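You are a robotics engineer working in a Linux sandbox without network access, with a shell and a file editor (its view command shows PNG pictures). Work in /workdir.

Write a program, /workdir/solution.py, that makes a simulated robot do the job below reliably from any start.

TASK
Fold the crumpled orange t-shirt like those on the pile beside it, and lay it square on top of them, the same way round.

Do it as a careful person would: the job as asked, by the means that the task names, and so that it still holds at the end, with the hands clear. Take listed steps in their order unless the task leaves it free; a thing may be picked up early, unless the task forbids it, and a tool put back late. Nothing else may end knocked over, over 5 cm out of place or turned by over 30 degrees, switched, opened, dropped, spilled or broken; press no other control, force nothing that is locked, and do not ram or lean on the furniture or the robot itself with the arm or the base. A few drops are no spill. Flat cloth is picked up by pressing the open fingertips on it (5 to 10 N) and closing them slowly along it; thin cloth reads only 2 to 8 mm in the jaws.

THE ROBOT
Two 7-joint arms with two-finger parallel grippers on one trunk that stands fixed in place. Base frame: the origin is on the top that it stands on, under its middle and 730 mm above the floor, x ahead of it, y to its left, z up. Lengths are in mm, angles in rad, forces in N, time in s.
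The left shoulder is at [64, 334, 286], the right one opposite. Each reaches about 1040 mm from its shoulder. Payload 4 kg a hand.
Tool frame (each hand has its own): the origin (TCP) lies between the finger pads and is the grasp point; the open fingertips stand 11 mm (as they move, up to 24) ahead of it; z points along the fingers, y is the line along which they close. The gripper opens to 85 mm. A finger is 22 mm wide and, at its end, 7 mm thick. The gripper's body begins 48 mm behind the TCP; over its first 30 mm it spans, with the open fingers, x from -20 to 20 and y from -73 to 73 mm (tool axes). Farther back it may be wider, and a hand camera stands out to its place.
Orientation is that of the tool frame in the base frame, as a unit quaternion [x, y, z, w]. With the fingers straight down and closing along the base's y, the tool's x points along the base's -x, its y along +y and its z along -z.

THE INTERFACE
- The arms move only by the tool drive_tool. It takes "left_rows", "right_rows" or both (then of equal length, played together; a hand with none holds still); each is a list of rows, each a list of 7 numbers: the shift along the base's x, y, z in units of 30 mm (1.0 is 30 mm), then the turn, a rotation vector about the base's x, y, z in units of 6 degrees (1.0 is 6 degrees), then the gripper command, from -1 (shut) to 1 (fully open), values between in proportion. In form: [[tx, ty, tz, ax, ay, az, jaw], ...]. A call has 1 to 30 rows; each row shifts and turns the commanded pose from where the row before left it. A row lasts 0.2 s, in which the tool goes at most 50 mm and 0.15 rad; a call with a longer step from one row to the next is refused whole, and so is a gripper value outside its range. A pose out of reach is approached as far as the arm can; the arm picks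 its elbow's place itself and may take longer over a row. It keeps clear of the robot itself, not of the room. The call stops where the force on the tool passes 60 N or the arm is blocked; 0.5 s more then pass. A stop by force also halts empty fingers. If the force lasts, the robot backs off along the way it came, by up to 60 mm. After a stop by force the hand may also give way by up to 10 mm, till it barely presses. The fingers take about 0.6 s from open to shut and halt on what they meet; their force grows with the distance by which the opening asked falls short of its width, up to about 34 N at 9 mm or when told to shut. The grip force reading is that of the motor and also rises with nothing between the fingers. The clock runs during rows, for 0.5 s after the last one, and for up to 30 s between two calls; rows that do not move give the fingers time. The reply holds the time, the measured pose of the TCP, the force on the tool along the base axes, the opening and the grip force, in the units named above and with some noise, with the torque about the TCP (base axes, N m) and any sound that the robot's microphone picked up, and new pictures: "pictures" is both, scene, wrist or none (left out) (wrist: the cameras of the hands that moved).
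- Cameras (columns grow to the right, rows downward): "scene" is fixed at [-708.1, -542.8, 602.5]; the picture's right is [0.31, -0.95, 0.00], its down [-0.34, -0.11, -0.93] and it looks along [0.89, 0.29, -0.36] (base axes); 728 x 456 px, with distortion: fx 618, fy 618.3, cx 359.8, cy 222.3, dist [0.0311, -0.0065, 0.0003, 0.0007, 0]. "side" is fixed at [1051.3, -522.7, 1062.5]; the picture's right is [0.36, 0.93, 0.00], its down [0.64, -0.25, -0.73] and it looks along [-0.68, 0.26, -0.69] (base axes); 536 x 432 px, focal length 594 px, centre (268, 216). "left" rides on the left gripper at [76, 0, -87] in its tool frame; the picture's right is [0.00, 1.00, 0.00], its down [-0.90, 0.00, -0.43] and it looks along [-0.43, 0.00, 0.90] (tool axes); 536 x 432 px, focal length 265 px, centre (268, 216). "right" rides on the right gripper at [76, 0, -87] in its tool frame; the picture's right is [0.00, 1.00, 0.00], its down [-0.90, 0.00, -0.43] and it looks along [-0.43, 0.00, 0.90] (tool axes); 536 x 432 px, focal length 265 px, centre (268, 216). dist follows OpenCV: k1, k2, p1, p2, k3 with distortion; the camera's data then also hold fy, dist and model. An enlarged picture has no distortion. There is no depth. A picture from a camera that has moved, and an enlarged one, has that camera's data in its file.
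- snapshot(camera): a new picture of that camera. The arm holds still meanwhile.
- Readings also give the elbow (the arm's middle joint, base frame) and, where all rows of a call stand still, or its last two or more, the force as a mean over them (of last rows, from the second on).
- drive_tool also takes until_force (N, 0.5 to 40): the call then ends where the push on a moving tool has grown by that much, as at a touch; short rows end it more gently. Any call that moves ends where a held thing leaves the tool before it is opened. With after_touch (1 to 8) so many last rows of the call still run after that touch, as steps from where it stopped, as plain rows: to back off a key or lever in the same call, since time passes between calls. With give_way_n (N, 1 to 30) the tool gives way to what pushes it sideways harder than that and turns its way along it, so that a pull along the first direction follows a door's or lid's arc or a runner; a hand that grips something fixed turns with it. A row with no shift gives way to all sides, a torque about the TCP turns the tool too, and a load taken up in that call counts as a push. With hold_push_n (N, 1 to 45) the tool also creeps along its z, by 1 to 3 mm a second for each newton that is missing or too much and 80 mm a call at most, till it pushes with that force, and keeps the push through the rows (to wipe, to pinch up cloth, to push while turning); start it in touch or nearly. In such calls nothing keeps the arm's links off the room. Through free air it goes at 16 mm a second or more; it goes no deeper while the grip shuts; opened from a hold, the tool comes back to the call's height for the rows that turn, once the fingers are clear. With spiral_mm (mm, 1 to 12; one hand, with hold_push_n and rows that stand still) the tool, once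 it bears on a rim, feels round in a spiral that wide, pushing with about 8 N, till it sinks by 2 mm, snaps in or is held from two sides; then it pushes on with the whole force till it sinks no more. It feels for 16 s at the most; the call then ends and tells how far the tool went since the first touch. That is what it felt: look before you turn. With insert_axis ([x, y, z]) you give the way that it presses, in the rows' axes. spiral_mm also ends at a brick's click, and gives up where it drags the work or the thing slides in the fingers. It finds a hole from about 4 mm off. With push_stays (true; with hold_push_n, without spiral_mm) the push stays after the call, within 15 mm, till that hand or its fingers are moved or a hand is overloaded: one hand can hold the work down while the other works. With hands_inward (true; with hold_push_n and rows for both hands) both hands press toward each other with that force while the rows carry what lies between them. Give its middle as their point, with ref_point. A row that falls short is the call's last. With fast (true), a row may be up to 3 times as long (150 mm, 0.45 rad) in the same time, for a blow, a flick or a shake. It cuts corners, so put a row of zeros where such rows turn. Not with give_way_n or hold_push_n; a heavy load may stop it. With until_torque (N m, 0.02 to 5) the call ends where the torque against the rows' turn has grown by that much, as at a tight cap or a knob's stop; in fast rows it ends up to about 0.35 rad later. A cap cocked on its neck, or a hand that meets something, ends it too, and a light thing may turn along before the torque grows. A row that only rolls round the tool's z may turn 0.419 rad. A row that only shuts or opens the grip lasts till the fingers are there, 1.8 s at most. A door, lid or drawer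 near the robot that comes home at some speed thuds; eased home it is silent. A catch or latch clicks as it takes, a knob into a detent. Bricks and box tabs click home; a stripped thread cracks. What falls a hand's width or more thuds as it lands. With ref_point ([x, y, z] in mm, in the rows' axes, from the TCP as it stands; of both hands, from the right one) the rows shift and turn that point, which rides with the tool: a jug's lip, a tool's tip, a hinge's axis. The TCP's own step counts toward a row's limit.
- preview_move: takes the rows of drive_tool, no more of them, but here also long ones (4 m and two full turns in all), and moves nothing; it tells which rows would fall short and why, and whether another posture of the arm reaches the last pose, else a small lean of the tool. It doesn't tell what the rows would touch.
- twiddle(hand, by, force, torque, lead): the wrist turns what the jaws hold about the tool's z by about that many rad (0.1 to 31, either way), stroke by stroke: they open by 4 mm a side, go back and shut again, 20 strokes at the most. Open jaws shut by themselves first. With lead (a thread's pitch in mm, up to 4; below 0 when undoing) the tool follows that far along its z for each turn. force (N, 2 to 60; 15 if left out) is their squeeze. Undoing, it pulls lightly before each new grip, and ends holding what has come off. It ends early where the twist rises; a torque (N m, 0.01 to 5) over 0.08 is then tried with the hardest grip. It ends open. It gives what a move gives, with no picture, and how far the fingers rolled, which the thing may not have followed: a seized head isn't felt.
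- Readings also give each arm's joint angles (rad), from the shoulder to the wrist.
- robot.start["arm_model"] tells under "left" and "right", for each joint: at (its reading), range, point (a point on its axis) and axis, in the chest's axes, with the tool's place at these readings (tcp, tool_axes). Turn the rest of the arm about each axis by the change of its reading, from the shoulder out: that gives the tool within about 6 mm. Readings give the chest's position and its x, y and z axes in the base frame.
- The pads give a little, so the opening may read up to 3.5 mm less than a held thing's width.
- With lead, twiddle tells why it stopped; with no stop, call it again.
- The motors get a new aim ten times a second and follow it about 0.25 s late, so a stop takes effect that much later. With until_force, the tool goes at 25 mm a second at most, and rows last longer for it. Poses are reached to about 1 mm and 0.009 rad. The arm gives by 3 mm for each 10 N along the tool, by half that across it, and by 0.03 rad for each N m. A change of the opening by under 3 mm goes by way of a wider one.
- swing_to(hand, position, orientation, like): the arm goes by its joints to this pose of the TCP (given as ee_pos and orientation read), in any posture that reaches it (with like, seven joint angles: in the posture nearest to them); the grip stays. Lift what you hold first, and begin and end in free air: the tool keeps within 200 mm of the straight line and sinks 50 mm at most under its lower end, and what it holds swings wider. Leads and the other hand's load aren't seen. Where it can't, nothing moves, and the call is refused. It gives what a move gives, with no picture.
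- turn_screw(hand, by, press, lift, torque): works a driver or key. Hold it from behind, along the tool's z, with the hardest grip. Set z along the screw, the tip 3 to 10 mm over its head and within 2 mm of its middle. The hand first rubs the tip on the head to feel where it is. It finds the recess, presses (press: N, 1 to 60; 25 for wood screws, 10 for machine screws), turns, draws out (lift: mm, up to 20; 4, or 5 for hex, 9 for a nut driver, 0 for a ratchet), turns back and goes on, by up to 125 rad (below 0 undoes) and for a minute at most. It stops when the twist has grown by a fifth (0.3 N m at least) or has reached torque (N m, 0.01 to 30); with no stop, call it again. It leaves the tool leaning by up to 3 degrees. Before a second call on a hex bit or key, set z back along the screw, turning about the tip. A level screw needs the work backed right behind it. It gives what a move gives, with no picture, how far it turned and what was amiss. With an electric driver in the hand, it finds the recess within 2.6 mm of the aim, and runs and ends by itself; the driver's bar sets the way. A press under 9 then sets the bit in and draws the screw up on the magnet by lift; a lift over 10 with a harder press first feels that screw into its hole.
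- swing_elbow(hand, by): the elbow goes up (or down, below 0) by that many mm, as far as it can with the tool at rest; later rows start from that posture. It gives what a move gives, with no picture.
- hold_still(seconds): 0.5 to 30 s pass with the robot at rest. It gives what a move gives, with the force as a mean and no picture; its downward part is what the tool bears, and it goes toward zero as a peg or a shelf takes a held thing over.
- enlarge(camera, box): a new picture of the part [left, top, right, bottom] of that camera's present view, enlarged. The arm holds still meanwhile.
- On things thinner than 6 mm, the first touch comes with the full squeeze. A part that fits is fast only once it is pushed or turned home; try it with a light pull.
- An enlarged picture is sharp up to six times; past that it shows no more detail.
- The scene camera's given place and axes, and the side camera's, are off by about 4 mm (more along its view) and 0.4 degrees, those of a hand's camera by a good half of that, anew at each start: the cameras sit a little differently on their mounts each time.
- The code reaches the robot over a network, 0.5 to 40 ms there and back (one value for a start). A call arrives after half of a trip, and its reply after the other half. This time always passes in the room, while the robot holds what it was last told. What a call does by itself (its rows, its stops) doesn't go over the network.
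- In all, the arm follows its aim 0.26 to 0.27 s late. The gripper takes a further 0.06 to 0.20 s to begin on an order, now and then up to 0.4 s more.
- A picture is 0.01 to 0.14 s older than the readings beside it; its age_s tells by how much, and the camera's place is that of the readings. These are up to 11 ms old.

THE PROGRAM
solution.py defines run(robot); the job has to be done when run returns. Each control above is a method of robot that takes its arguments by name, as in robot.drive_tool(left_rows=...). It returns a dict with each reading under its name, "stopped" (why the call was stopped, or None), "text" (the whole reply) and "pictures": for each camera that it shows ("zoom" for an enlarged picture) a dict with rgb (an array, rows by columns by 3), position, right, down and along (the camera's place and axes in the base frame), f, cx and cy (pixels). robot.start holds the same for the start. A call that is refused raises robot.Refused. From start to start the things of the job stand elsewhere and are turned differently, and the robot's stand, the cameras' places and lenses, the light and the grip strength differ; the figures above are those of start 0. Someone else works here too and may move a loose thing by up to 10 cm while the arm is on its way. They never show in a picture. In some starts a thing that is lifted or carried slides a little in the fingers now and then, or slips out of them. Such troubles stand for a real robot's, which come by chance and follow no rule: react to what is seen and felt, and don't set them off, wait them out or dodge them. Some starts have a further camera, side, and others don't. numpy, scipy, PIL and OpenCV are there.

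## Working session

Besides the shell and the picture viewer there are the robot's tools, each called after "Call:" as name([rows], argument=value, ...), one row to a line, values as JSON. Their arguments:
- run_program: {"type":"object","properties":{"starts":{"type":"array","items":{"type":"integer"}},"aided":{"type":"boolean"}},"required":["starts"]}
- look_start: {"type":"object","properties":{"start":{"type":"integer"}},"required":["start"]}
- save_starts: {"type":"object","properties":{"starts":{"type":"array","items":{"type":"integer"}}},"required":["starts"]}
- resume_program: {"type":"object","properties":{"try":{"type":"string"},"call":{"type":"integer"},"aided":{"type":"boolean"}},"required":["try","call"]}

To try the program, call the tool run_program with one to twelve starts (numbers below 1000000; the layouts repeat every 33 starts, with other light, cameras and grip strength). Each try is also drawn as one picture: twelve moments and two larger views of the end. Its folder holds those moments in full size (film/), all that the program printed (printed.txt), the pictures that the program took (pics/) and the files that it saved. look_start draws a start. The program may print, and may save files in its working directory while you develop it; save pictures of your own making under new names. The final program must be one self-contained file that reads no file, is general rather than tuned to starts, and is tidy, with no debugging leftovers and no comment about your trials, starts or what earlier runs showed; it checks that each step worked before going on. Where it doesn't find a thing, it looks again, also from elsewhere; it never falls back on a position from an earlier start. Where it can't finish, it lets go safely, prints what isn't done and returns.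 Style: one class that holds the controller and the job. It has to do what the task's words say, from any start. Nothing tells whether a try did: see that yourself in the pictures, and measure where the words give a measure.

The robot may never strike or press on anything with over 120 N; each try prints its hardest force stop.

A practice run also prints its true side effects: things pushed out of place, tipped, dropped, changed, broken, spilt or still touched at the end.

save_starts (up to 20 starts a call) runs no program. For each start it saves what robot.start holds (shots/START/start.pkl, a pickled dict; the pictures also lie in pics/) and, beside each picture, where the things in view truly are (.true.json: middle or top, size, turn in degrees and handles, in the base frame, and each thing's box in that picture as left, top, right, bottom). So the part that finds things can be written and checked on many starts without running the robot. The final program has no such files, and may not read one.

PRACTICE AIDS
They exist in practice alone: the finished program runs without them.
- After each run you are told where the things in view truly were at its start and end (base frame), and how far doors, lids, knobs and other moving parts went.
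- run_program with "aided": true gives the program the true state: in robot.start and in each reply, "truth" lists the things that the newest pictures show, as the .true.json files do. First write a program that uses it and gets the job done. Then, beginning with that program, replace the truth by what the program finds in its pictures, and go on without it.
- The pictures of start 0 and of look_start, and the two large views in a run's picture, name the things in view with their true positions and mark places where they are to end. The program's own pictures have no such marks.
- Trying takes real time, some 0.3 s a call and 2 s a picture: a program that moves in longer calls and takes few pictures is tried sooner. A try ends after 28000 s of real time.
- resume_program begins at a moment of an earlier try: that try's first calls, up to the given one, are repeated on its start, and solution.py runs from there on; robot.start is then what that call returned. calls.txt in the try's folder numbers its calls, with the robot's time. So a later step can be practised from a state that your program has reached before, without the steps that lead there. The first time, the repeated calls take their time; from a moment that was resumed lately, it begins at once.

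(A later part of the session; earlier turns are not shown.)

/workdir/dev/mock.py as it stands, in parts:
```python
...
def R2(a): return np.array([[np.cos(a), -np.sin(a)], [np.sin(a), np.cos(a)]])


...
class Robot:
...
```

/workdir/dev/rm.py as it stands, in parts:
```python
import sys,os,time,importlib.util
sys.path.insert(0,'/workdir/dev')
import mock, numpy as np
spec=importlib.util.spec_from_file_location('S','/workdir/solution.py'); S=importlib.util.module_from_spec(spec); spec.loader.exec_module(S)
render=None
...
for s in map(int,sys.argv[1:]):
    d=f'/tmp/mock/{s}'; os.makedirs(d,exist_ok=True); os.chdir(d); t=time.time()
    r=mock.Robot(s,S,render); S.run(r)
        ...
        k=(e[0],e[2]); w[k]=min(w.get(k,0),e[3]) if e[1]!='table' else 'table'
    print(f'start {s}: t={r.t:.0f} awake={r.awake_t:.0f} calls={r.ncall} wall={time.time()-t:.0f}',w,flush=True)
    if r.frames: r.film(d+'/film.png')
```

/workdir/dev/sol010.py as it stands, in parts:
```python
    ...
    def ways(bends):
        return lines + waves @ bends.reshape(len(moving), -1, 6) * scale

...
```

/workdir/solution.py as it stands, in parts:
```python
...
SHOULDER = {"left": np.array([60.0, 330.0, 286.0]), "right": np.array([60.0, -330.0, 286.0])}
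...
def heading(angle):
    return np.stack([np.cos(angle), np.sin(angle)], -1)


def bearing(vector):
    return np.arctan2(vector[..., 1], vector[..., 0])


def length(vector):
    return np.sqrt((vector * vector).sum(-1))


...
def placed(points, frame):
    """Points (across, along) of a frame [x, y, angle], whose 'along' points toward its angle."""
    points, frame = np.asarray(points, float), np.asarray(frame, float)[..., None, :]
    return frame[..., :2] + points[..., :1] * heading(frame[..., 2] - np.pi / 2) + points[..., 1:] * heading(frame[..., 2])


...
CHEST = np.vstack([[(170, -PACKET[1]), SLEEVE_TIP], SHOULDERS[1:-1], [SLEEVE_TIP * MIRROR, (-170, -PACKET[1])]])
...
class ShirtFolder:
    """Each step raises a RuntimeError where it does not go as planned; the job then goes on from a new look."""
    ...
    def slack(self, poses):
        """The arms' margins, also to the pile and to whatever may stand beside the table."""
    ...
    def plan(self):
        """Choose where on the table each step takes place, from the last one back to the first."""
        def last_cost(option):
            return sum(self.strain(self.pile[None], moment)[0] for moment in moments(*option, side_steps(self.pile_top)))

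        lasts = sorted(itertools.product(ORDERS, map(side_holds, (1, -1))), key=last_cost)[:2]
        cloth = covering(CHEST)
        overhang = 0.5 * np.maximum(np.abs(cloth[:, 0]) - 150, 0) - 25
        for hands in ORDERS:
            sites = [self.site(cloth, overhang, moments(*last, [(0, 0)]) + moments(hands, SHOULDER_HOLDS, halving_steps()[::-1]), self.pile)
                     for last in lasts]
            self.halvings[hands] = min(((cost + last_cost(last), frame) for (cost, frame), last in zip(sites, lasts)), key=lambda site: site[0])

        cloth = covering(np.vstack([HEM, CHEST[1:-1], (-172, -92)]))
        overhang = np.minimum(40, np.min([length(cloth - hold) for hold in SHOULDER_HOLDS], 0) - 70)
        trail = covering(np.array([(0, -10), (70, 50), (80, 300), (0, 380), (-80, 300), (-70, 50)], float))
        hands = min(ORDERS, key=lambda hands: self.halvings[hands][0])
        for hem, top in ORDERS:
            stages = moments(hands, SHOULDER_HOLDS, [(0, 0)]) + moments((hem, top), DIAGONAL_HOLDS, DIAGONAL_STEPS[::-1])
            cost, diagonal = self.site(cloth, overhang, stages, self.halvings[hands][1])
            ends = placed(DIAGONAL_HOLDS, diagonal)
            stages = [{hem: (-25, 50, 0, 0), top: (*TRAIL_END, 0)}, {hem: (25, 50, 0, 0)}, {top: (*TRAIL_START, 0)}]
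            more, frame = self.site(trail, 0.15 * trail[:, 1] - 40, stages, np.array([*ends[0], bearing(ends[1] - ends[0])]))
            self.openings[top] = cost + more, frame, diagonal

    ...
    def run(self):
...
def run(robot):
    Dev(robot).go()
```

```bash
            return False
        frame, score = fit_outline(cells, field, SHOULDERS, np.arange(-np.pi, np.pi, 0.13))
        if score > 0.68:
            self.halve(frame, printed.sum() > 80, level)
        else:
            self.pick_up(cells[cloth], level)
        return False

    def run(self):
        for _ in range(STEPS):
            try:
                if self.advance():
                    return
            except (RuntimeError, self.robot.Refused) as trouble:
                print("Going on from a new look:", trouble)
                self.rows = {hand: [] for hand in HANDS}
                self.pose = {hand: self.measured(hand) for hand in HANDS}
        print("Not done: the shirt does not lie folded and square on the pile.")


SAG, GRIP_TURN, PACE, SHOULDER_OPENING, SIDE_OPENING, FOLD_TOLERANCE, STEPS = 5.0, 0.0, 30.0, 38.0, 44.0, 24.0, 14
EOF
cat > src/dev_log.py <<'EOF'


import time as _time, sys as _sys, traceback as _tb
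_LOG = []


def note(*a):
    with np.printoptions(precision=2, suppress=True, linewidth=220):
        print(*a, file=_LOG[0], flush=True)


def _logged(name):
    f = globals()[name]

    def g(*a, **k):
        r = f(*a, **k); note('  >', name, r); return r
    globals()[name] = g


for _n in ('find_print', 'fit_outline', 'tip_hold', 'crossing'): _logged(_n)


class DevMixin:
    def __init__(self, robot):
        self._t0 = _time.time(); self._n = 0; _LOG[:] = [open('log.txt', 'w')]; self.stage = 'start'; self._cpu = _time.process_time()
        super().__init__(robot)

    def call(self, name, **k):
        cpu = _time.process_time() - self._cpu
        try: r = super().call(name, **k)
        except Exception as e: note('REFUSED', name, e); raise
        self._n += 1
        if name in ('snapshot', 'enlarge'):
            note(f'#{self._n} {name} {k}')
        else:
            n = len(k.get('left_rows', k.get('right_rows', [])))
            note(f"#{self._n} [{_time.time()-self._t0:.0f} t={r.get('t')} cpu {cpu:.1f}] {name} n={n}", {a: b for a, b in k.items() if 'rows' not in a and name == 'drive_tool'})
            for h in HANDS:
                if h + '_ee_pos' in r:
                    m = self.measured(h)
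                    note(f"     {h[0]} {m[:3].round()} {m[3:].round(2)} err {(m-self.pose[h])[:3].round(1)} {np.degrees((rotation(m)*rotation(self.pose[h]).inv()).magnitude()):.1f} F{r[h+'_wrist_force']} w{r[h+'_width']} g{r[h+'_grasp_force']} q{np.round(r[h+'_joint angles'],2)}")
            for l in r['text'].split('\n'):
                if not l.startswith(('t:', 'left_', 'right_', 'chest', 'left joints', 'right joints')) and l: note('     !', l[:300])
        for t in r.get('truth', []):
            if 'crew' in t['name']:
                self.truth = t; note('     TRUTH', {a: b for a, b in t.items() if a not in ('name', 'box')})
            elif t['centre'][2] > 45: self.true_pile = t
        self._cpu = _time.process_time()
        return r

    def true_points(self, frame):
        if not hasattr(self, 'truth'): return ''
        return 'abcdn ' + str(local(np.array(self.truth['own_corners'] + [self.truth['neck']], float)[:, :2], frame).round().tolist())

    def shot(self, tag, cams=False):
        note('SHOT', tag, self._n)
        if cams:
            for cam in ('scene', 'side'):
                if cam in self.robot.start['pictures']: self.call('snapshot', camera=cam)

    def shirt_map(self, centre, reach, z=6.0):
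        r = super().shirt_map(centre, reach, z); who = _sys._getframe(1).f_code.co_name
        if who != 'survey':
            self.shot('trail' if who == 'spread' else 'after ' + self.stage, who == 'advance' and self.stage in ('halve', 'lay_on_pile'))
            f, m = find_print(r[0], r[3])
            if m > .2:
                p = local(r[0][r[1]], f)
                note('  extents', [np.round(extent(p, x)).tolist() for x in (-150, -90, 0, 90, 150)], 'widths', [np.round(extent(p[:, ::-1], x)).tolist() for x in (-100, -40, 20, 70)], self.true_points(f))
                if z > 40: note('  END print', local(f[:2], self.pile).round(), round(wrap(f[2] - self.pile[2]), 2), 'out', self.off_pile(r[0][r[1]]).max().round(), self.true_points(self.pile))
        return r

    def check_unmoved(self, grips):
        self.shot('hover ' + self.stage); super().check_unmoved(grips)

    def plan(self):
        t = _time.process_time(); super().plan()
        note('pile', self.pile, round(self.pile_top, 1), getattr(self, 'true_pile', None)); note('plans', round(_time.process_time() - t, 1), self.halvings, self.openings)

    def drape(self, ways, pace):
        s = self.slack(ways); note('  drape', list(ways), 'least margin', s.min().round(), 'at', np.unravel_index(s.argmin(), s.shape), 'lean', max(length(w[:, 4:]).max() for w in ways.values()).round(2))
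        super().drape(ways, pace)

    def advance(self):
        try: return super().advance()
        except (RuntimeError, self.robot.Refused) as e:
            note('TROUBLE', e); self.troubles = getattr(self, 'troubles', 0) + 1; self.shot('trouble', True); raise


def _staged(name):
    def g(self, *a, **k):
        self.stage = name; note('STAGE', name, [x for x in a if np.size(x) < 4]); self.stages = getattr(self, 'stages', []) + [name]
        return getattr(ShirtFolder, name)(self, *a, **k)
    setattr(DevMixin, name, g)


for _n in ('pick_up', 'spread', 'halve', 'lay_on_pile'): _staged(_n)
EOF
cat > dev/e8.py <<'EOF'


# shoulder hold, grip turn, high pull, halving dz, side opening, side dz, side overshoot, pace
VARIANTS = [((110, 71), 0., 0, 0, 44., 0, 0, 30.),
            ((110, 71), 0., 1, 0, 44., 10, 0, 30.),
            ((128, 53), 0., 0, 0, 44., 0, 15, 30.),
            ((128, 53), 0., 1, 0, 56., 10, 15, 30.),
            ((95, 78), 0., 0, 0, 56., 0, 0, 30.),
            ((95, 78), 0., 1, 0, 34., 10, 0, 30.),
            ((128, 65), np.pi / 2, 0, 0, 44., 0, 0, 22.),
            ((128, 65), np.pi / 2, 1, 0, 44., 10, 0, 22.),
            ((110, 74), np.pi / 2, 0, 0, 56., 0, -15, 30.),
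            ((145, 55), np.pi / 2, 1, 0, 34., 10, -15, 30.),
            ((150, 42), 0., 1, 0, 44., 0, 0, 40.),
            ((100, 80), np.pi / 2, 0, 0, 44., 10, 0, 40.)]
KEY = [(356.9, 118.5), (456.1, 58.2), (452.5, 82.3), (537.9, 75.5), (441.3, 129.3, 298.8), (455.3, 62.3), (441.1, 129.5, 301.1), (451.4, 86.8), (441.9, 126.4), (452.7, 81.1), (366.3, 85.3), (535.9, 90.6)]


class Dev(DevMixin, ShirtFolder):
    def halve(self, *a):
        globals()['GRIP_TURN'] = self.grip_turn
        try: DevMixin.halve(self, *a)
        finally: globals()['GRIP_TURN'] = 0.

    def send(self, **options):
        if _sys._getframe(1).f_code.co_name == 'drape' and not self.jaw['left']:
            super().send(pictures='wrist'); self.shot('hang ' + self.stage, self.stage != 'spread')
        else: super().send(**options)

    def lay_on_pile(self, *a):
        if 'lay_on_pile' in self.stages: raise KeyboardInterrupt
        DevMixin.lay_on_pile(self, *a)

    def pick_up(self, *a):
        if 'halve' in getattr(self, 'stages', []): raise KeyboardInterrupt
        DevMixin.pick_up(self, *a)

    def go(self):
        global SHOULDER_HOLDS, SIDE_OPENING, PACE, FOLD_TOLERANCE, STEPS, halving_steps, side_steps
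        c = self.robot.start['left_ee_pos']
        v = int(np.argmin([np.abs(np.subtract(k, c[:len(k)])).sum() for k in KEY])) % len(VARIANTS); print('variant', v); note('variant', v, VARIANTS[v])
        sh, self.grip_turn, high, dz, SIDE_OPENING, sdz, over, PACE = VARIANTS[v]
        SHOULDER_HOLDS = np.array([sh, (-sh[0], sh[1])], float); FOLD_TOLERANCE = 45; STEPS = 6

        def halving_steps():
            s = zigzag(sh[1] - HEM[1], sh[1] + PACKET[1])
            return s[:2] + [(-14, 85)] * high + s[2:]

        def side_steps(level):
            s = zigzag(376, 213, level); s[1] = (s[1][0] - over, s[1][1] + sdz); return s
        try: self.run()
        except KeyboardInterrupt: pass
        except Exception as e: note(_tb.format_exc()); print('ENDED', repr(e)[:150])
        print(getattr(self, 'stages', None))


def run(robot):
    Dev(robot).go()
EOF
./mk.sh e8 && R=1 python3 dev/rm.py 4 && cat /tmp/mock/4/log.txt | grep -v '^     [lr] \|TRUTH' | cut -c1-330
```

```text
variant 0
Not done: the shirt does not lie folded and square on the pile.
['pick_up', 'spread', 'pick_up', 'spread', 'pick_up', 'spread']
start 4: t=101 awake=73 calls=33 wall=7 {(1, 23): -24, (2, 23): -23}
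variant 0 ((110, 71), 0.0, 0, 0, 44.0, 0, 0, 30.0)
#1 [0 t=7.4 cpu 0.0] swing_to n=0 {}
#2 [0 t=16.2 cpu 0.0] swing_to n=0 {}
#3 [0 t=16.9 cpu 0.0] drive_tool n=1 {'pictures': 'wrist'}
#4 [0 t=18.4 cpu 0.1] drive_tool n=5 {'pictures': 'wrist', 'fast': True}
#5 [0 t=19.9 cpu 0.1] drive_tool n=5 {'pictures': 'wrist', 'fast': True}
  > find_print (array([401.57, 247.54,  -3.14]), np.float32(0.81612945))
#6 [0 t=21.0 cpu 0.0] drive_tool n=3 {'pictures': 'wrist', 'fast': True}
  > find_print (array([401.57, 247.54,  -3.14]), np.float32(0.8326428))
  > crossing [480.57 247.54  60.  ]
#7 [1 t=22.7 cpu 0.7] drive_tool n=6 {'pictures': 'wrist', 'fast': True}
pile [401.57 247.54  -3.14] 60.0 {'name': 'folded', 'centre': [np.float64(403.0), np.float64(247.0), 52], 'yaw': np.float64(90.0)}
plans 1.4 {('left', 'right'): (np.float64(3058.0086260408198), array([333.  , -95.  ,  -2.64])), ('right', 'left'): (np.float64(4239.638625568161), array([353. , -52. ,  -1.5]))} {'right': (np.float64(21116.77067615582), array([ 454. , -266. ,    2.7]), array([271., -60.,   2.])), 'left': (np.float64(8274.620903825333), array([ 
SHOT after start 7
  > find_print (array([ 371.66, -108.36,    0.  ]), 0.0)
  > find_print (array([ 371.66, -108.36,    0.  ]), 0.0)
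  > fit_outline (array([407.03, -44.08,  -1.08]), np.float64(0.42802516440860927))
STAGE pick_up [0.0]
  > tip_hold (array([ 478.64, -109.49]), np.float64(-0.24457596004779833))
#8 [3 t=26.4 cpu 1.6] drive_tool n=16 {'pictures': 'wrist', 'fast': True}
SHOT hover pick_up 8
#9 [3 t=28.9 cpu 0.0] drive_tool n=10 {}
STAGE spread ['left']
#10 [3 t=33.6 cpu 0.0] drive_tool n=21 {'fast': True}
#11 [3 t=37.9 cpu 0.0] drive_tool n=19 {'pictures': 'wrist', 'fast': True}
SHOT trail 11
  > find_print (array([106.97,  57.11,  -2.37]), np.float32(0.27165252))
  extents [[-187.0, 54.0], [-197.0, 33.0], [-140.0, 0.0], [0.0, 0.0], [0.0, 0.0]] widths [[-229.0, 40.0], [-240.0, 73.0], [-234.0, 0.0], [0.0, 0.0]] abcdn [[-81.0, -158.0], [-226.0, 36.0], [-207.0, -91.0], [7.0, -115.0], [-88.0, -192.0]]
  > tip_hold (array([248.21, -93.65]), np.float64(-1.4262036100720874))
#12 [4 t=39.6 cpu 0.0] drive_tool n=6 {'pictures': 'wrist', 'fast': True}
SHOT hover spread 12
#13 [4 t=42.1 cpu 0.0] drive_tool n=10 {}
  drape ['right', 'left'] least margin 10.0 at (np.int64(34), np.int64(32)) lean 0.38
#14 [4 t=44.8 cpu 0.0] drive_tool n=11 {'pictures': 'wrist', 'fast': True}
SHOT hang spread 14
#15 [4 t=49.2 cpu 0.0] drive_tool n=17 {}
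#16 [4 t=51.9 cpu 0.0] drive_tool n=11 {'pictures': 'wrist', 'fast': True}
SHOT after spread 16
  > find_print (array([294.27, -68.94,   0.  ]), 0.0)
  > find_print (array([294.27, -68.94,   0.  ]), 0.0)
  > fit_outline (array([250.55,   3.34,   1.36]), np.float64(0.6504839847693802))
STAGE pick_up [0.0]
  > tip_hold (array([ 288.71, -244.15]), np.float64(-1.7096693128870268))
#17 [4 t=54.6 cpu 0.1] drive_tool n=11 {'pictures': 'wrist', 'fast': True}
SHOT hover pick_up 17
#18 [5 t=57.1 cpu 0.0] drive_tool n=10 {}
STAGE spread ['left']
#19 [5 t=59.8 cpu 0.0] drive_tool n=11 {'fast': True}
#20 [5 t=64.1 cpu 0.0] drive_tool n=19 {'pictures': 'wrist', 'fast': True}
SHOT trail 20
  > find_print (array([ 277.82, -105.32,    0.  ]), 0.0)
  > tip_hold (array([241.73,  16.25]), np.float64(-0.8513452362979006))
#21 [5 t=66.2 cpu 0.0] drive_tool n=8 {'pictures': 'wrist', 'fast': True}
SHOT hover spread 21
#22 [5 t=68.7 cpu 0.0] drive_tool n=10 {}
  drape ['right', 'left'] least margin -1.0 at (np.int64(34), np.int64(35)) lean 0.45
#23 [6 t=71.4 cpu 0.1] drive_tool n=11 {'pictures': 'wrist', 'fast': True}
SHOT hang spread 23
#24 [6 t=75.8 cpu 0.0] drive_tool n=17 {}
#25 [6 t=77.7 cpu 0.0] drive_tool n=7 {'pictures': 'wrist', 'fast': True}
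SHOT after spread 25
  > find_print (array([294.,  45.,   0.]), 0.0)
  > find_print (array([294.,  45.,   0.]), 0.0)
  > fit_outline (array([346.18, -59.17,  -0.09]), np.float64(0.5249866378355683))
STAGE pick_up [0.0]
  > tip_hold (array([ 277.82, -254.46]), np.float64(-1.8116080630417652))
#26 [6 t=80.2 cpu 0.1] drive_tool n=10 {'pictures': 'wrist', 'fast': True}
SHOT hover pick_up 26
#27 [6 t=82.7 cpu 0.0] drive_tool n=10 {}
STAGE spread ['left']
#28 [6 t=85.4 cpu 0.0] drive_tool n=11 {'fast': True}
#29 [7 t=89.7 cpu 0.0] drive_tool n=19 {'pictures': 'wrist', 'fast': True}
SHOT trail 29
  > find_print (array([231.33, -41.81,   0.  ]), 0.0)
  > tip_hold (array([ 224.19, -106.02]), np.float64(-1.4572037095086963))
#30 [7 t=91.4 cpu 0.0] drive_tool n=6 {'pictures': 'wrist', 'fast': True}
SHOT hover spread 30
#31 [7 t=93.9 cpu 0.0] drive_tool n=10 {}
  drape ['right', 'left'] least margin 11.0 at (np.int64(34), np.int64(32)) lean 0.39
#32 [7 t=96.6 cpu 0.0] drive_tool n=11 {'pictures': 'wrist', 'fast': True}
SHOT hang spread 32
#33 [7 t=101.0 cpu 0.0] drive_tool n=17 {}
```

```bash
cd /workdir && cat > dev/ri.py <<'EOF'
"""Mock runs in which the cloth is put into its ideal state after each drape; draws the plans."""
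import sys,os,time,importlib.util
sys.path.insert(0,'/workdir/dev')
import mock, numpy as np, cv2
from render import render
spec=importlib.util.spec_from_file_location('S','/workdir/solution.py'); S=importlib.util.module_from_spec(spec); spec.loader.exec_module(S)
log=[]
def put(self,r,frame,kind):
    c=r.c; p=c.uv+(0,98); z=np.full(len(p),3.); air=np.zeros(len(p))
    if kind>=1:
        low=p[:,1]<-122; p[low,1]=-244-p[low,1]; air[~low]=2
    if kind==2:
        out=np.abs(p[:,0])>107; p[out,0]=np.sign(p[out,0])*214-p[out,0]; air[out]=-2; z+=66
    if kind==0:
        h=S.DIAGONAL_HOLDS; n=S.heading(S.bearing(h[1]-h[0])+np.pi/2); d=(p-h[0])@n; p[d>0]-=2*d[d>0,None]*n; air[d<=0]=2
    c.x=np.column_stack([S.placed(p,frame),z]); c.v*=0; c.air=air; c.calm=999; c.pins={}
base=S.ShirtFolder.drape
def drape(self,ways,pace):
    s=self.slack(ways); loc=sys._getframe(1).f_locals; f=sys._getframe(1)
    while f.f_code.co_name not in ('spread','refold'): f=f.f_back
    frame=f.f_locals['diagonal'] if f.f_code.co_name=='spread' else f.f_locals['frame']; kind=0 if f.f_code.co_name=='spread' else 1 if f.f_back.f_code.co_name=='halve' else 2
    log.append((kind,frame,ways,round(s.min()),tuple(map(int,np.unravel_index(s.argmin(),s.shape))),round(max(S.length(w[:,4:]).max() for w in ways.values()),2),round(min(S.length(w[:,:2]-S.SHOULDER[h][:2]).min() for h,w in ways.items()))))
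    base(self,ways,pace); put(self,self.robot,frame,kind)
S.ShirtFolder.drape=drape
tiles=[]
for s in map(int,sys.argv[1:]):
    d=f'/tmp/mock/{s}'; os.makedirs(d,exist_ok=True); os.chdir(d); t=time.time(); log.clear()
    r=mock.Robot(s,S,render); S.run(r); w={}
    for e in r.worst:
        k=(e[0],e[2]); w[k]=min(w.get(k,0),e[3]) if e[1]!='table' else 'table'
    print(f'start {s}: t={r.t:.0f} awake={r.awake_t:.0f} calls={r.ncall} wall={time.time()-t:.0f}',w,[l[3:] for l in log],flush=True)
    px=lambda q:(np.stack([750-q[...,1],950-q[...,0]],-1)/3.6).astype(np.int32)
    im=np.full((360,400,3),60,np.uint8); cv2.fillPoly(im,[px(r.table)],(120,165,200))
    cv2.fillPoly(im,[px(r.pile+np.array([(122,107),(122,-107),(-122,-107),(-122,107)])@mock.R2(r.pile_yaw).T)],(30,60,150))
    for c in ((60,330),(60,-330),(0,0)): cv2.circle(im,tuple(map(int,px(np.array(c,float)))),13,(230,230,230),-1)
    for kind,frame,ways,*_ in log[:3]:
        col=[(255,0,0),(0,130,0),(0,0,255)][kind]
        poly=[np.vstack([S.HEM,(172,-92),(216,-103),S.SLEEVE_TIP,S.SHOULDERS,S.SLEEVE_TIP*S.MIRROR]),np.vstack([S.CHEST[:2],S.SHOULDERS,S.CHEST[-2:]]),S.PACKET*np.array([(1,1),(1,-1),(-1,-1),(-1,1)])][kind]
        cv2.polylines(im,[px(S.placed(poly,frame))],True,col,2)
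        for h,way in ways.items():
            cv2.polylines(im,[px(way)],False,col,1); cv2.putText(im,h[0].upper(),tuple(map(int,px(way[-1]))),0,.45,(255,255,255),1); cv2.circle(im,tuple(map(int,px(way[0]))),3,col,-1)
    cv2.putText(im,str(s),(4,18),0,.6,(0,255,0),2); tiles.append(im)
while len(tiles)%4: tiles.append(0*tiles[0])
cv2.imwrite('/workdir/dev/o.png',np.vstack([np.hstack(tiles[i:i+4]) for i in range(0,len(tiles),4)]))
EOF
python3 dev/ri.py 4 2 11 0 17 24 27 19 29 3 15 1 23 7 2>&1 | cut -c1-400
```

```text
variant 0
['pick_up', 'spread', 'halve', 'lay_on_pile']
start 4: t=90 awake=61 calls=26 wall=7 {(1, 23): -24, (2, 23): -23} [(10, (34, 32), np.float64(0.38), 212), (8, (24, 5), np.float64(0.57), 216), (27, (40, 54), np.float64(0.6), 289)]
variant 11
Going on from a new look: the shirt has been moved
Not done: the shirt does not lie folded and square on the pile.
['pick_up', 'spread', 'pick_up', 'spread', 'pick_up', 'spread']
start 2: t=91 awake=64 calls=30 wall=7 {(1, 23): -16, (2, 23): -15, (24, 17): -19} [(3, (34, 32), np.float64(0.43), 211), (-17, (34, 35), np.float64(0.76), 206)]
variant 8
['pick_up', 'spread', 'halve', 'lay_on_pile']
start 11: t=84 awake=57 calls=26 wall=7 {} [(26, (30, 54), np.float64(0.53), 222), (42, (12, 0), np.float64(0.13), 243), (27, (40, 70), np.float64(0.62), 267)]
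variant 1
Not done: the shirt does not lie folded and square on the pile.
['pick_up', 'spread', 'pick_up', 'spread', 'pick_up', 'spread']
start 0: t=103 awake=77 calls=33 wall=9 {(15, 17): -35, (17, 11): -6, (18, 11): -7, (24, 17): -35, (26, 11): -6, (27, 11): -7, (33, 17): -27} [(-30, (34, 35), np.float64(1.0), 65), (-30, (34, 35), np.float64(1.04), 62), (-23, (34, 35), np.float64(0.84), 80)]
variant 1
['pick_up', 'spread', 'halve', 'lay_on_pile']
start 17: t=87 awake=59 calls=27 wall=7 {(15, 16): -13} [(-13, (34, 34), np.float64(0.52), 128), (3, (1, 63), np.float64(0.11), 229), (26, (41, 54), np.float64(0.34), 252)]
variant 1
Going on from a new look: there is no free way for the arms
Going on from a new look: there is no free way for the arms
Going on from a new look: there is no free way for the arms
Going on from a new look: there is no free way for the arms
Going on from a new look: there is no free way for the arms
Not done: the shirt does not lie folded and square on the pile.
['pick_up', 'spread', 'spread', 'spread', 'spread', 'spread']
start 24: t=34 awake=8 calls=14 wall=4 {} []
variant 1
Not done: the shirt does not lie folded and square on the pile.
['pick_up', 'spread', 'pick_up', 'spread', 'pick_up', 'spread']
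start 27: t=107 awake=79 calls=33 wall=9 {(15, 17): -6, (24, 17): -10, (33, 17): -8} [(-5, (34, 35), np.float64(0.52), 125), (-8, (34, 35), np.float64(0.58), 117), (-6, (34, 35), np.float64(0.54), 123)]
variant 1
['pick_up', 'spread', 'halve', 'lay_on_pile']
start 19: t=83 awake=59 calls=27 wall=7 {} [(30, (0, 61), np.float64(0.02), 211), (36, (24, 23), np.float64(0.4), 286), (-13, (38, 71), np.float64(0.92), 425)]
variant 1
['pick_up', 'spread', 'halve', 'lay_on_pile']
start 29: t=82 awake=58 calls=27 wall=7 {} [(55, (34, 70), np.float64(0.0), 205), (20, (24, 23), np.float64(0.19), 301), (28, (41, 54), np.float64(0.67), 404)]
variant 1
['pick_up', 'spread', 'halve', 'lay_on_pile']
start 3: t=82 awake=56 calls=27 wall=7 {} [(17, (31, 54), np.float64(0.3), 229), (41, (35, 0), np.float64(0.26), 314), (-13, (38, 71), np.float64(1.06), 469)]
variant 1
['pick_up', 'spread', 'halve', 'lay_on_pile']
start 15: t=83 awake=59 calls=27 wall=7 {} [(48, (34, 0), np.float64(0.03), 210), (39, (6, 0), np.float64(0.44), 292), (29, (8, 38), np.float64(1.02), 499)]
variant 8
['pick_up', 'spread', 'halve', 'lay_on_pile']
start 1: t=82 awake=59 calls=26 wall=7 {(15, 34): -21} [(-21, (29, 16), np.float64(0.46), 468), (28, (30, 40), np.float64(0.37), 493), (-13, (38, 71), np.float64(1.57), 431)]
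variant 8
['pick_up', 'spread', 'halve', 'lay_on_pile']
start 23: t=85 awake=59 calls=26 wall=8 {} [(30, (28, 55), np.float64(0.28), 194), (38, (34, 40), np.float64(0.14), 303), (0, (0, 5), np.float64(1.02), 202)]
variant 8
Going on from a new look: there is no free way for the arms
Going on from a new look: there is no free way for the arms
Going on from a new look: there is no free way for the arms
Going on from a new look: there is no free way for the arms
Going on from a new look: there is no free way for the arms
Going on from a new look: there is no free way for the arms
Not done: the shirt does not lie folded and square on the pile.
None
start 7: t=119 awake=0 calls=42 wall=6 {} []
```

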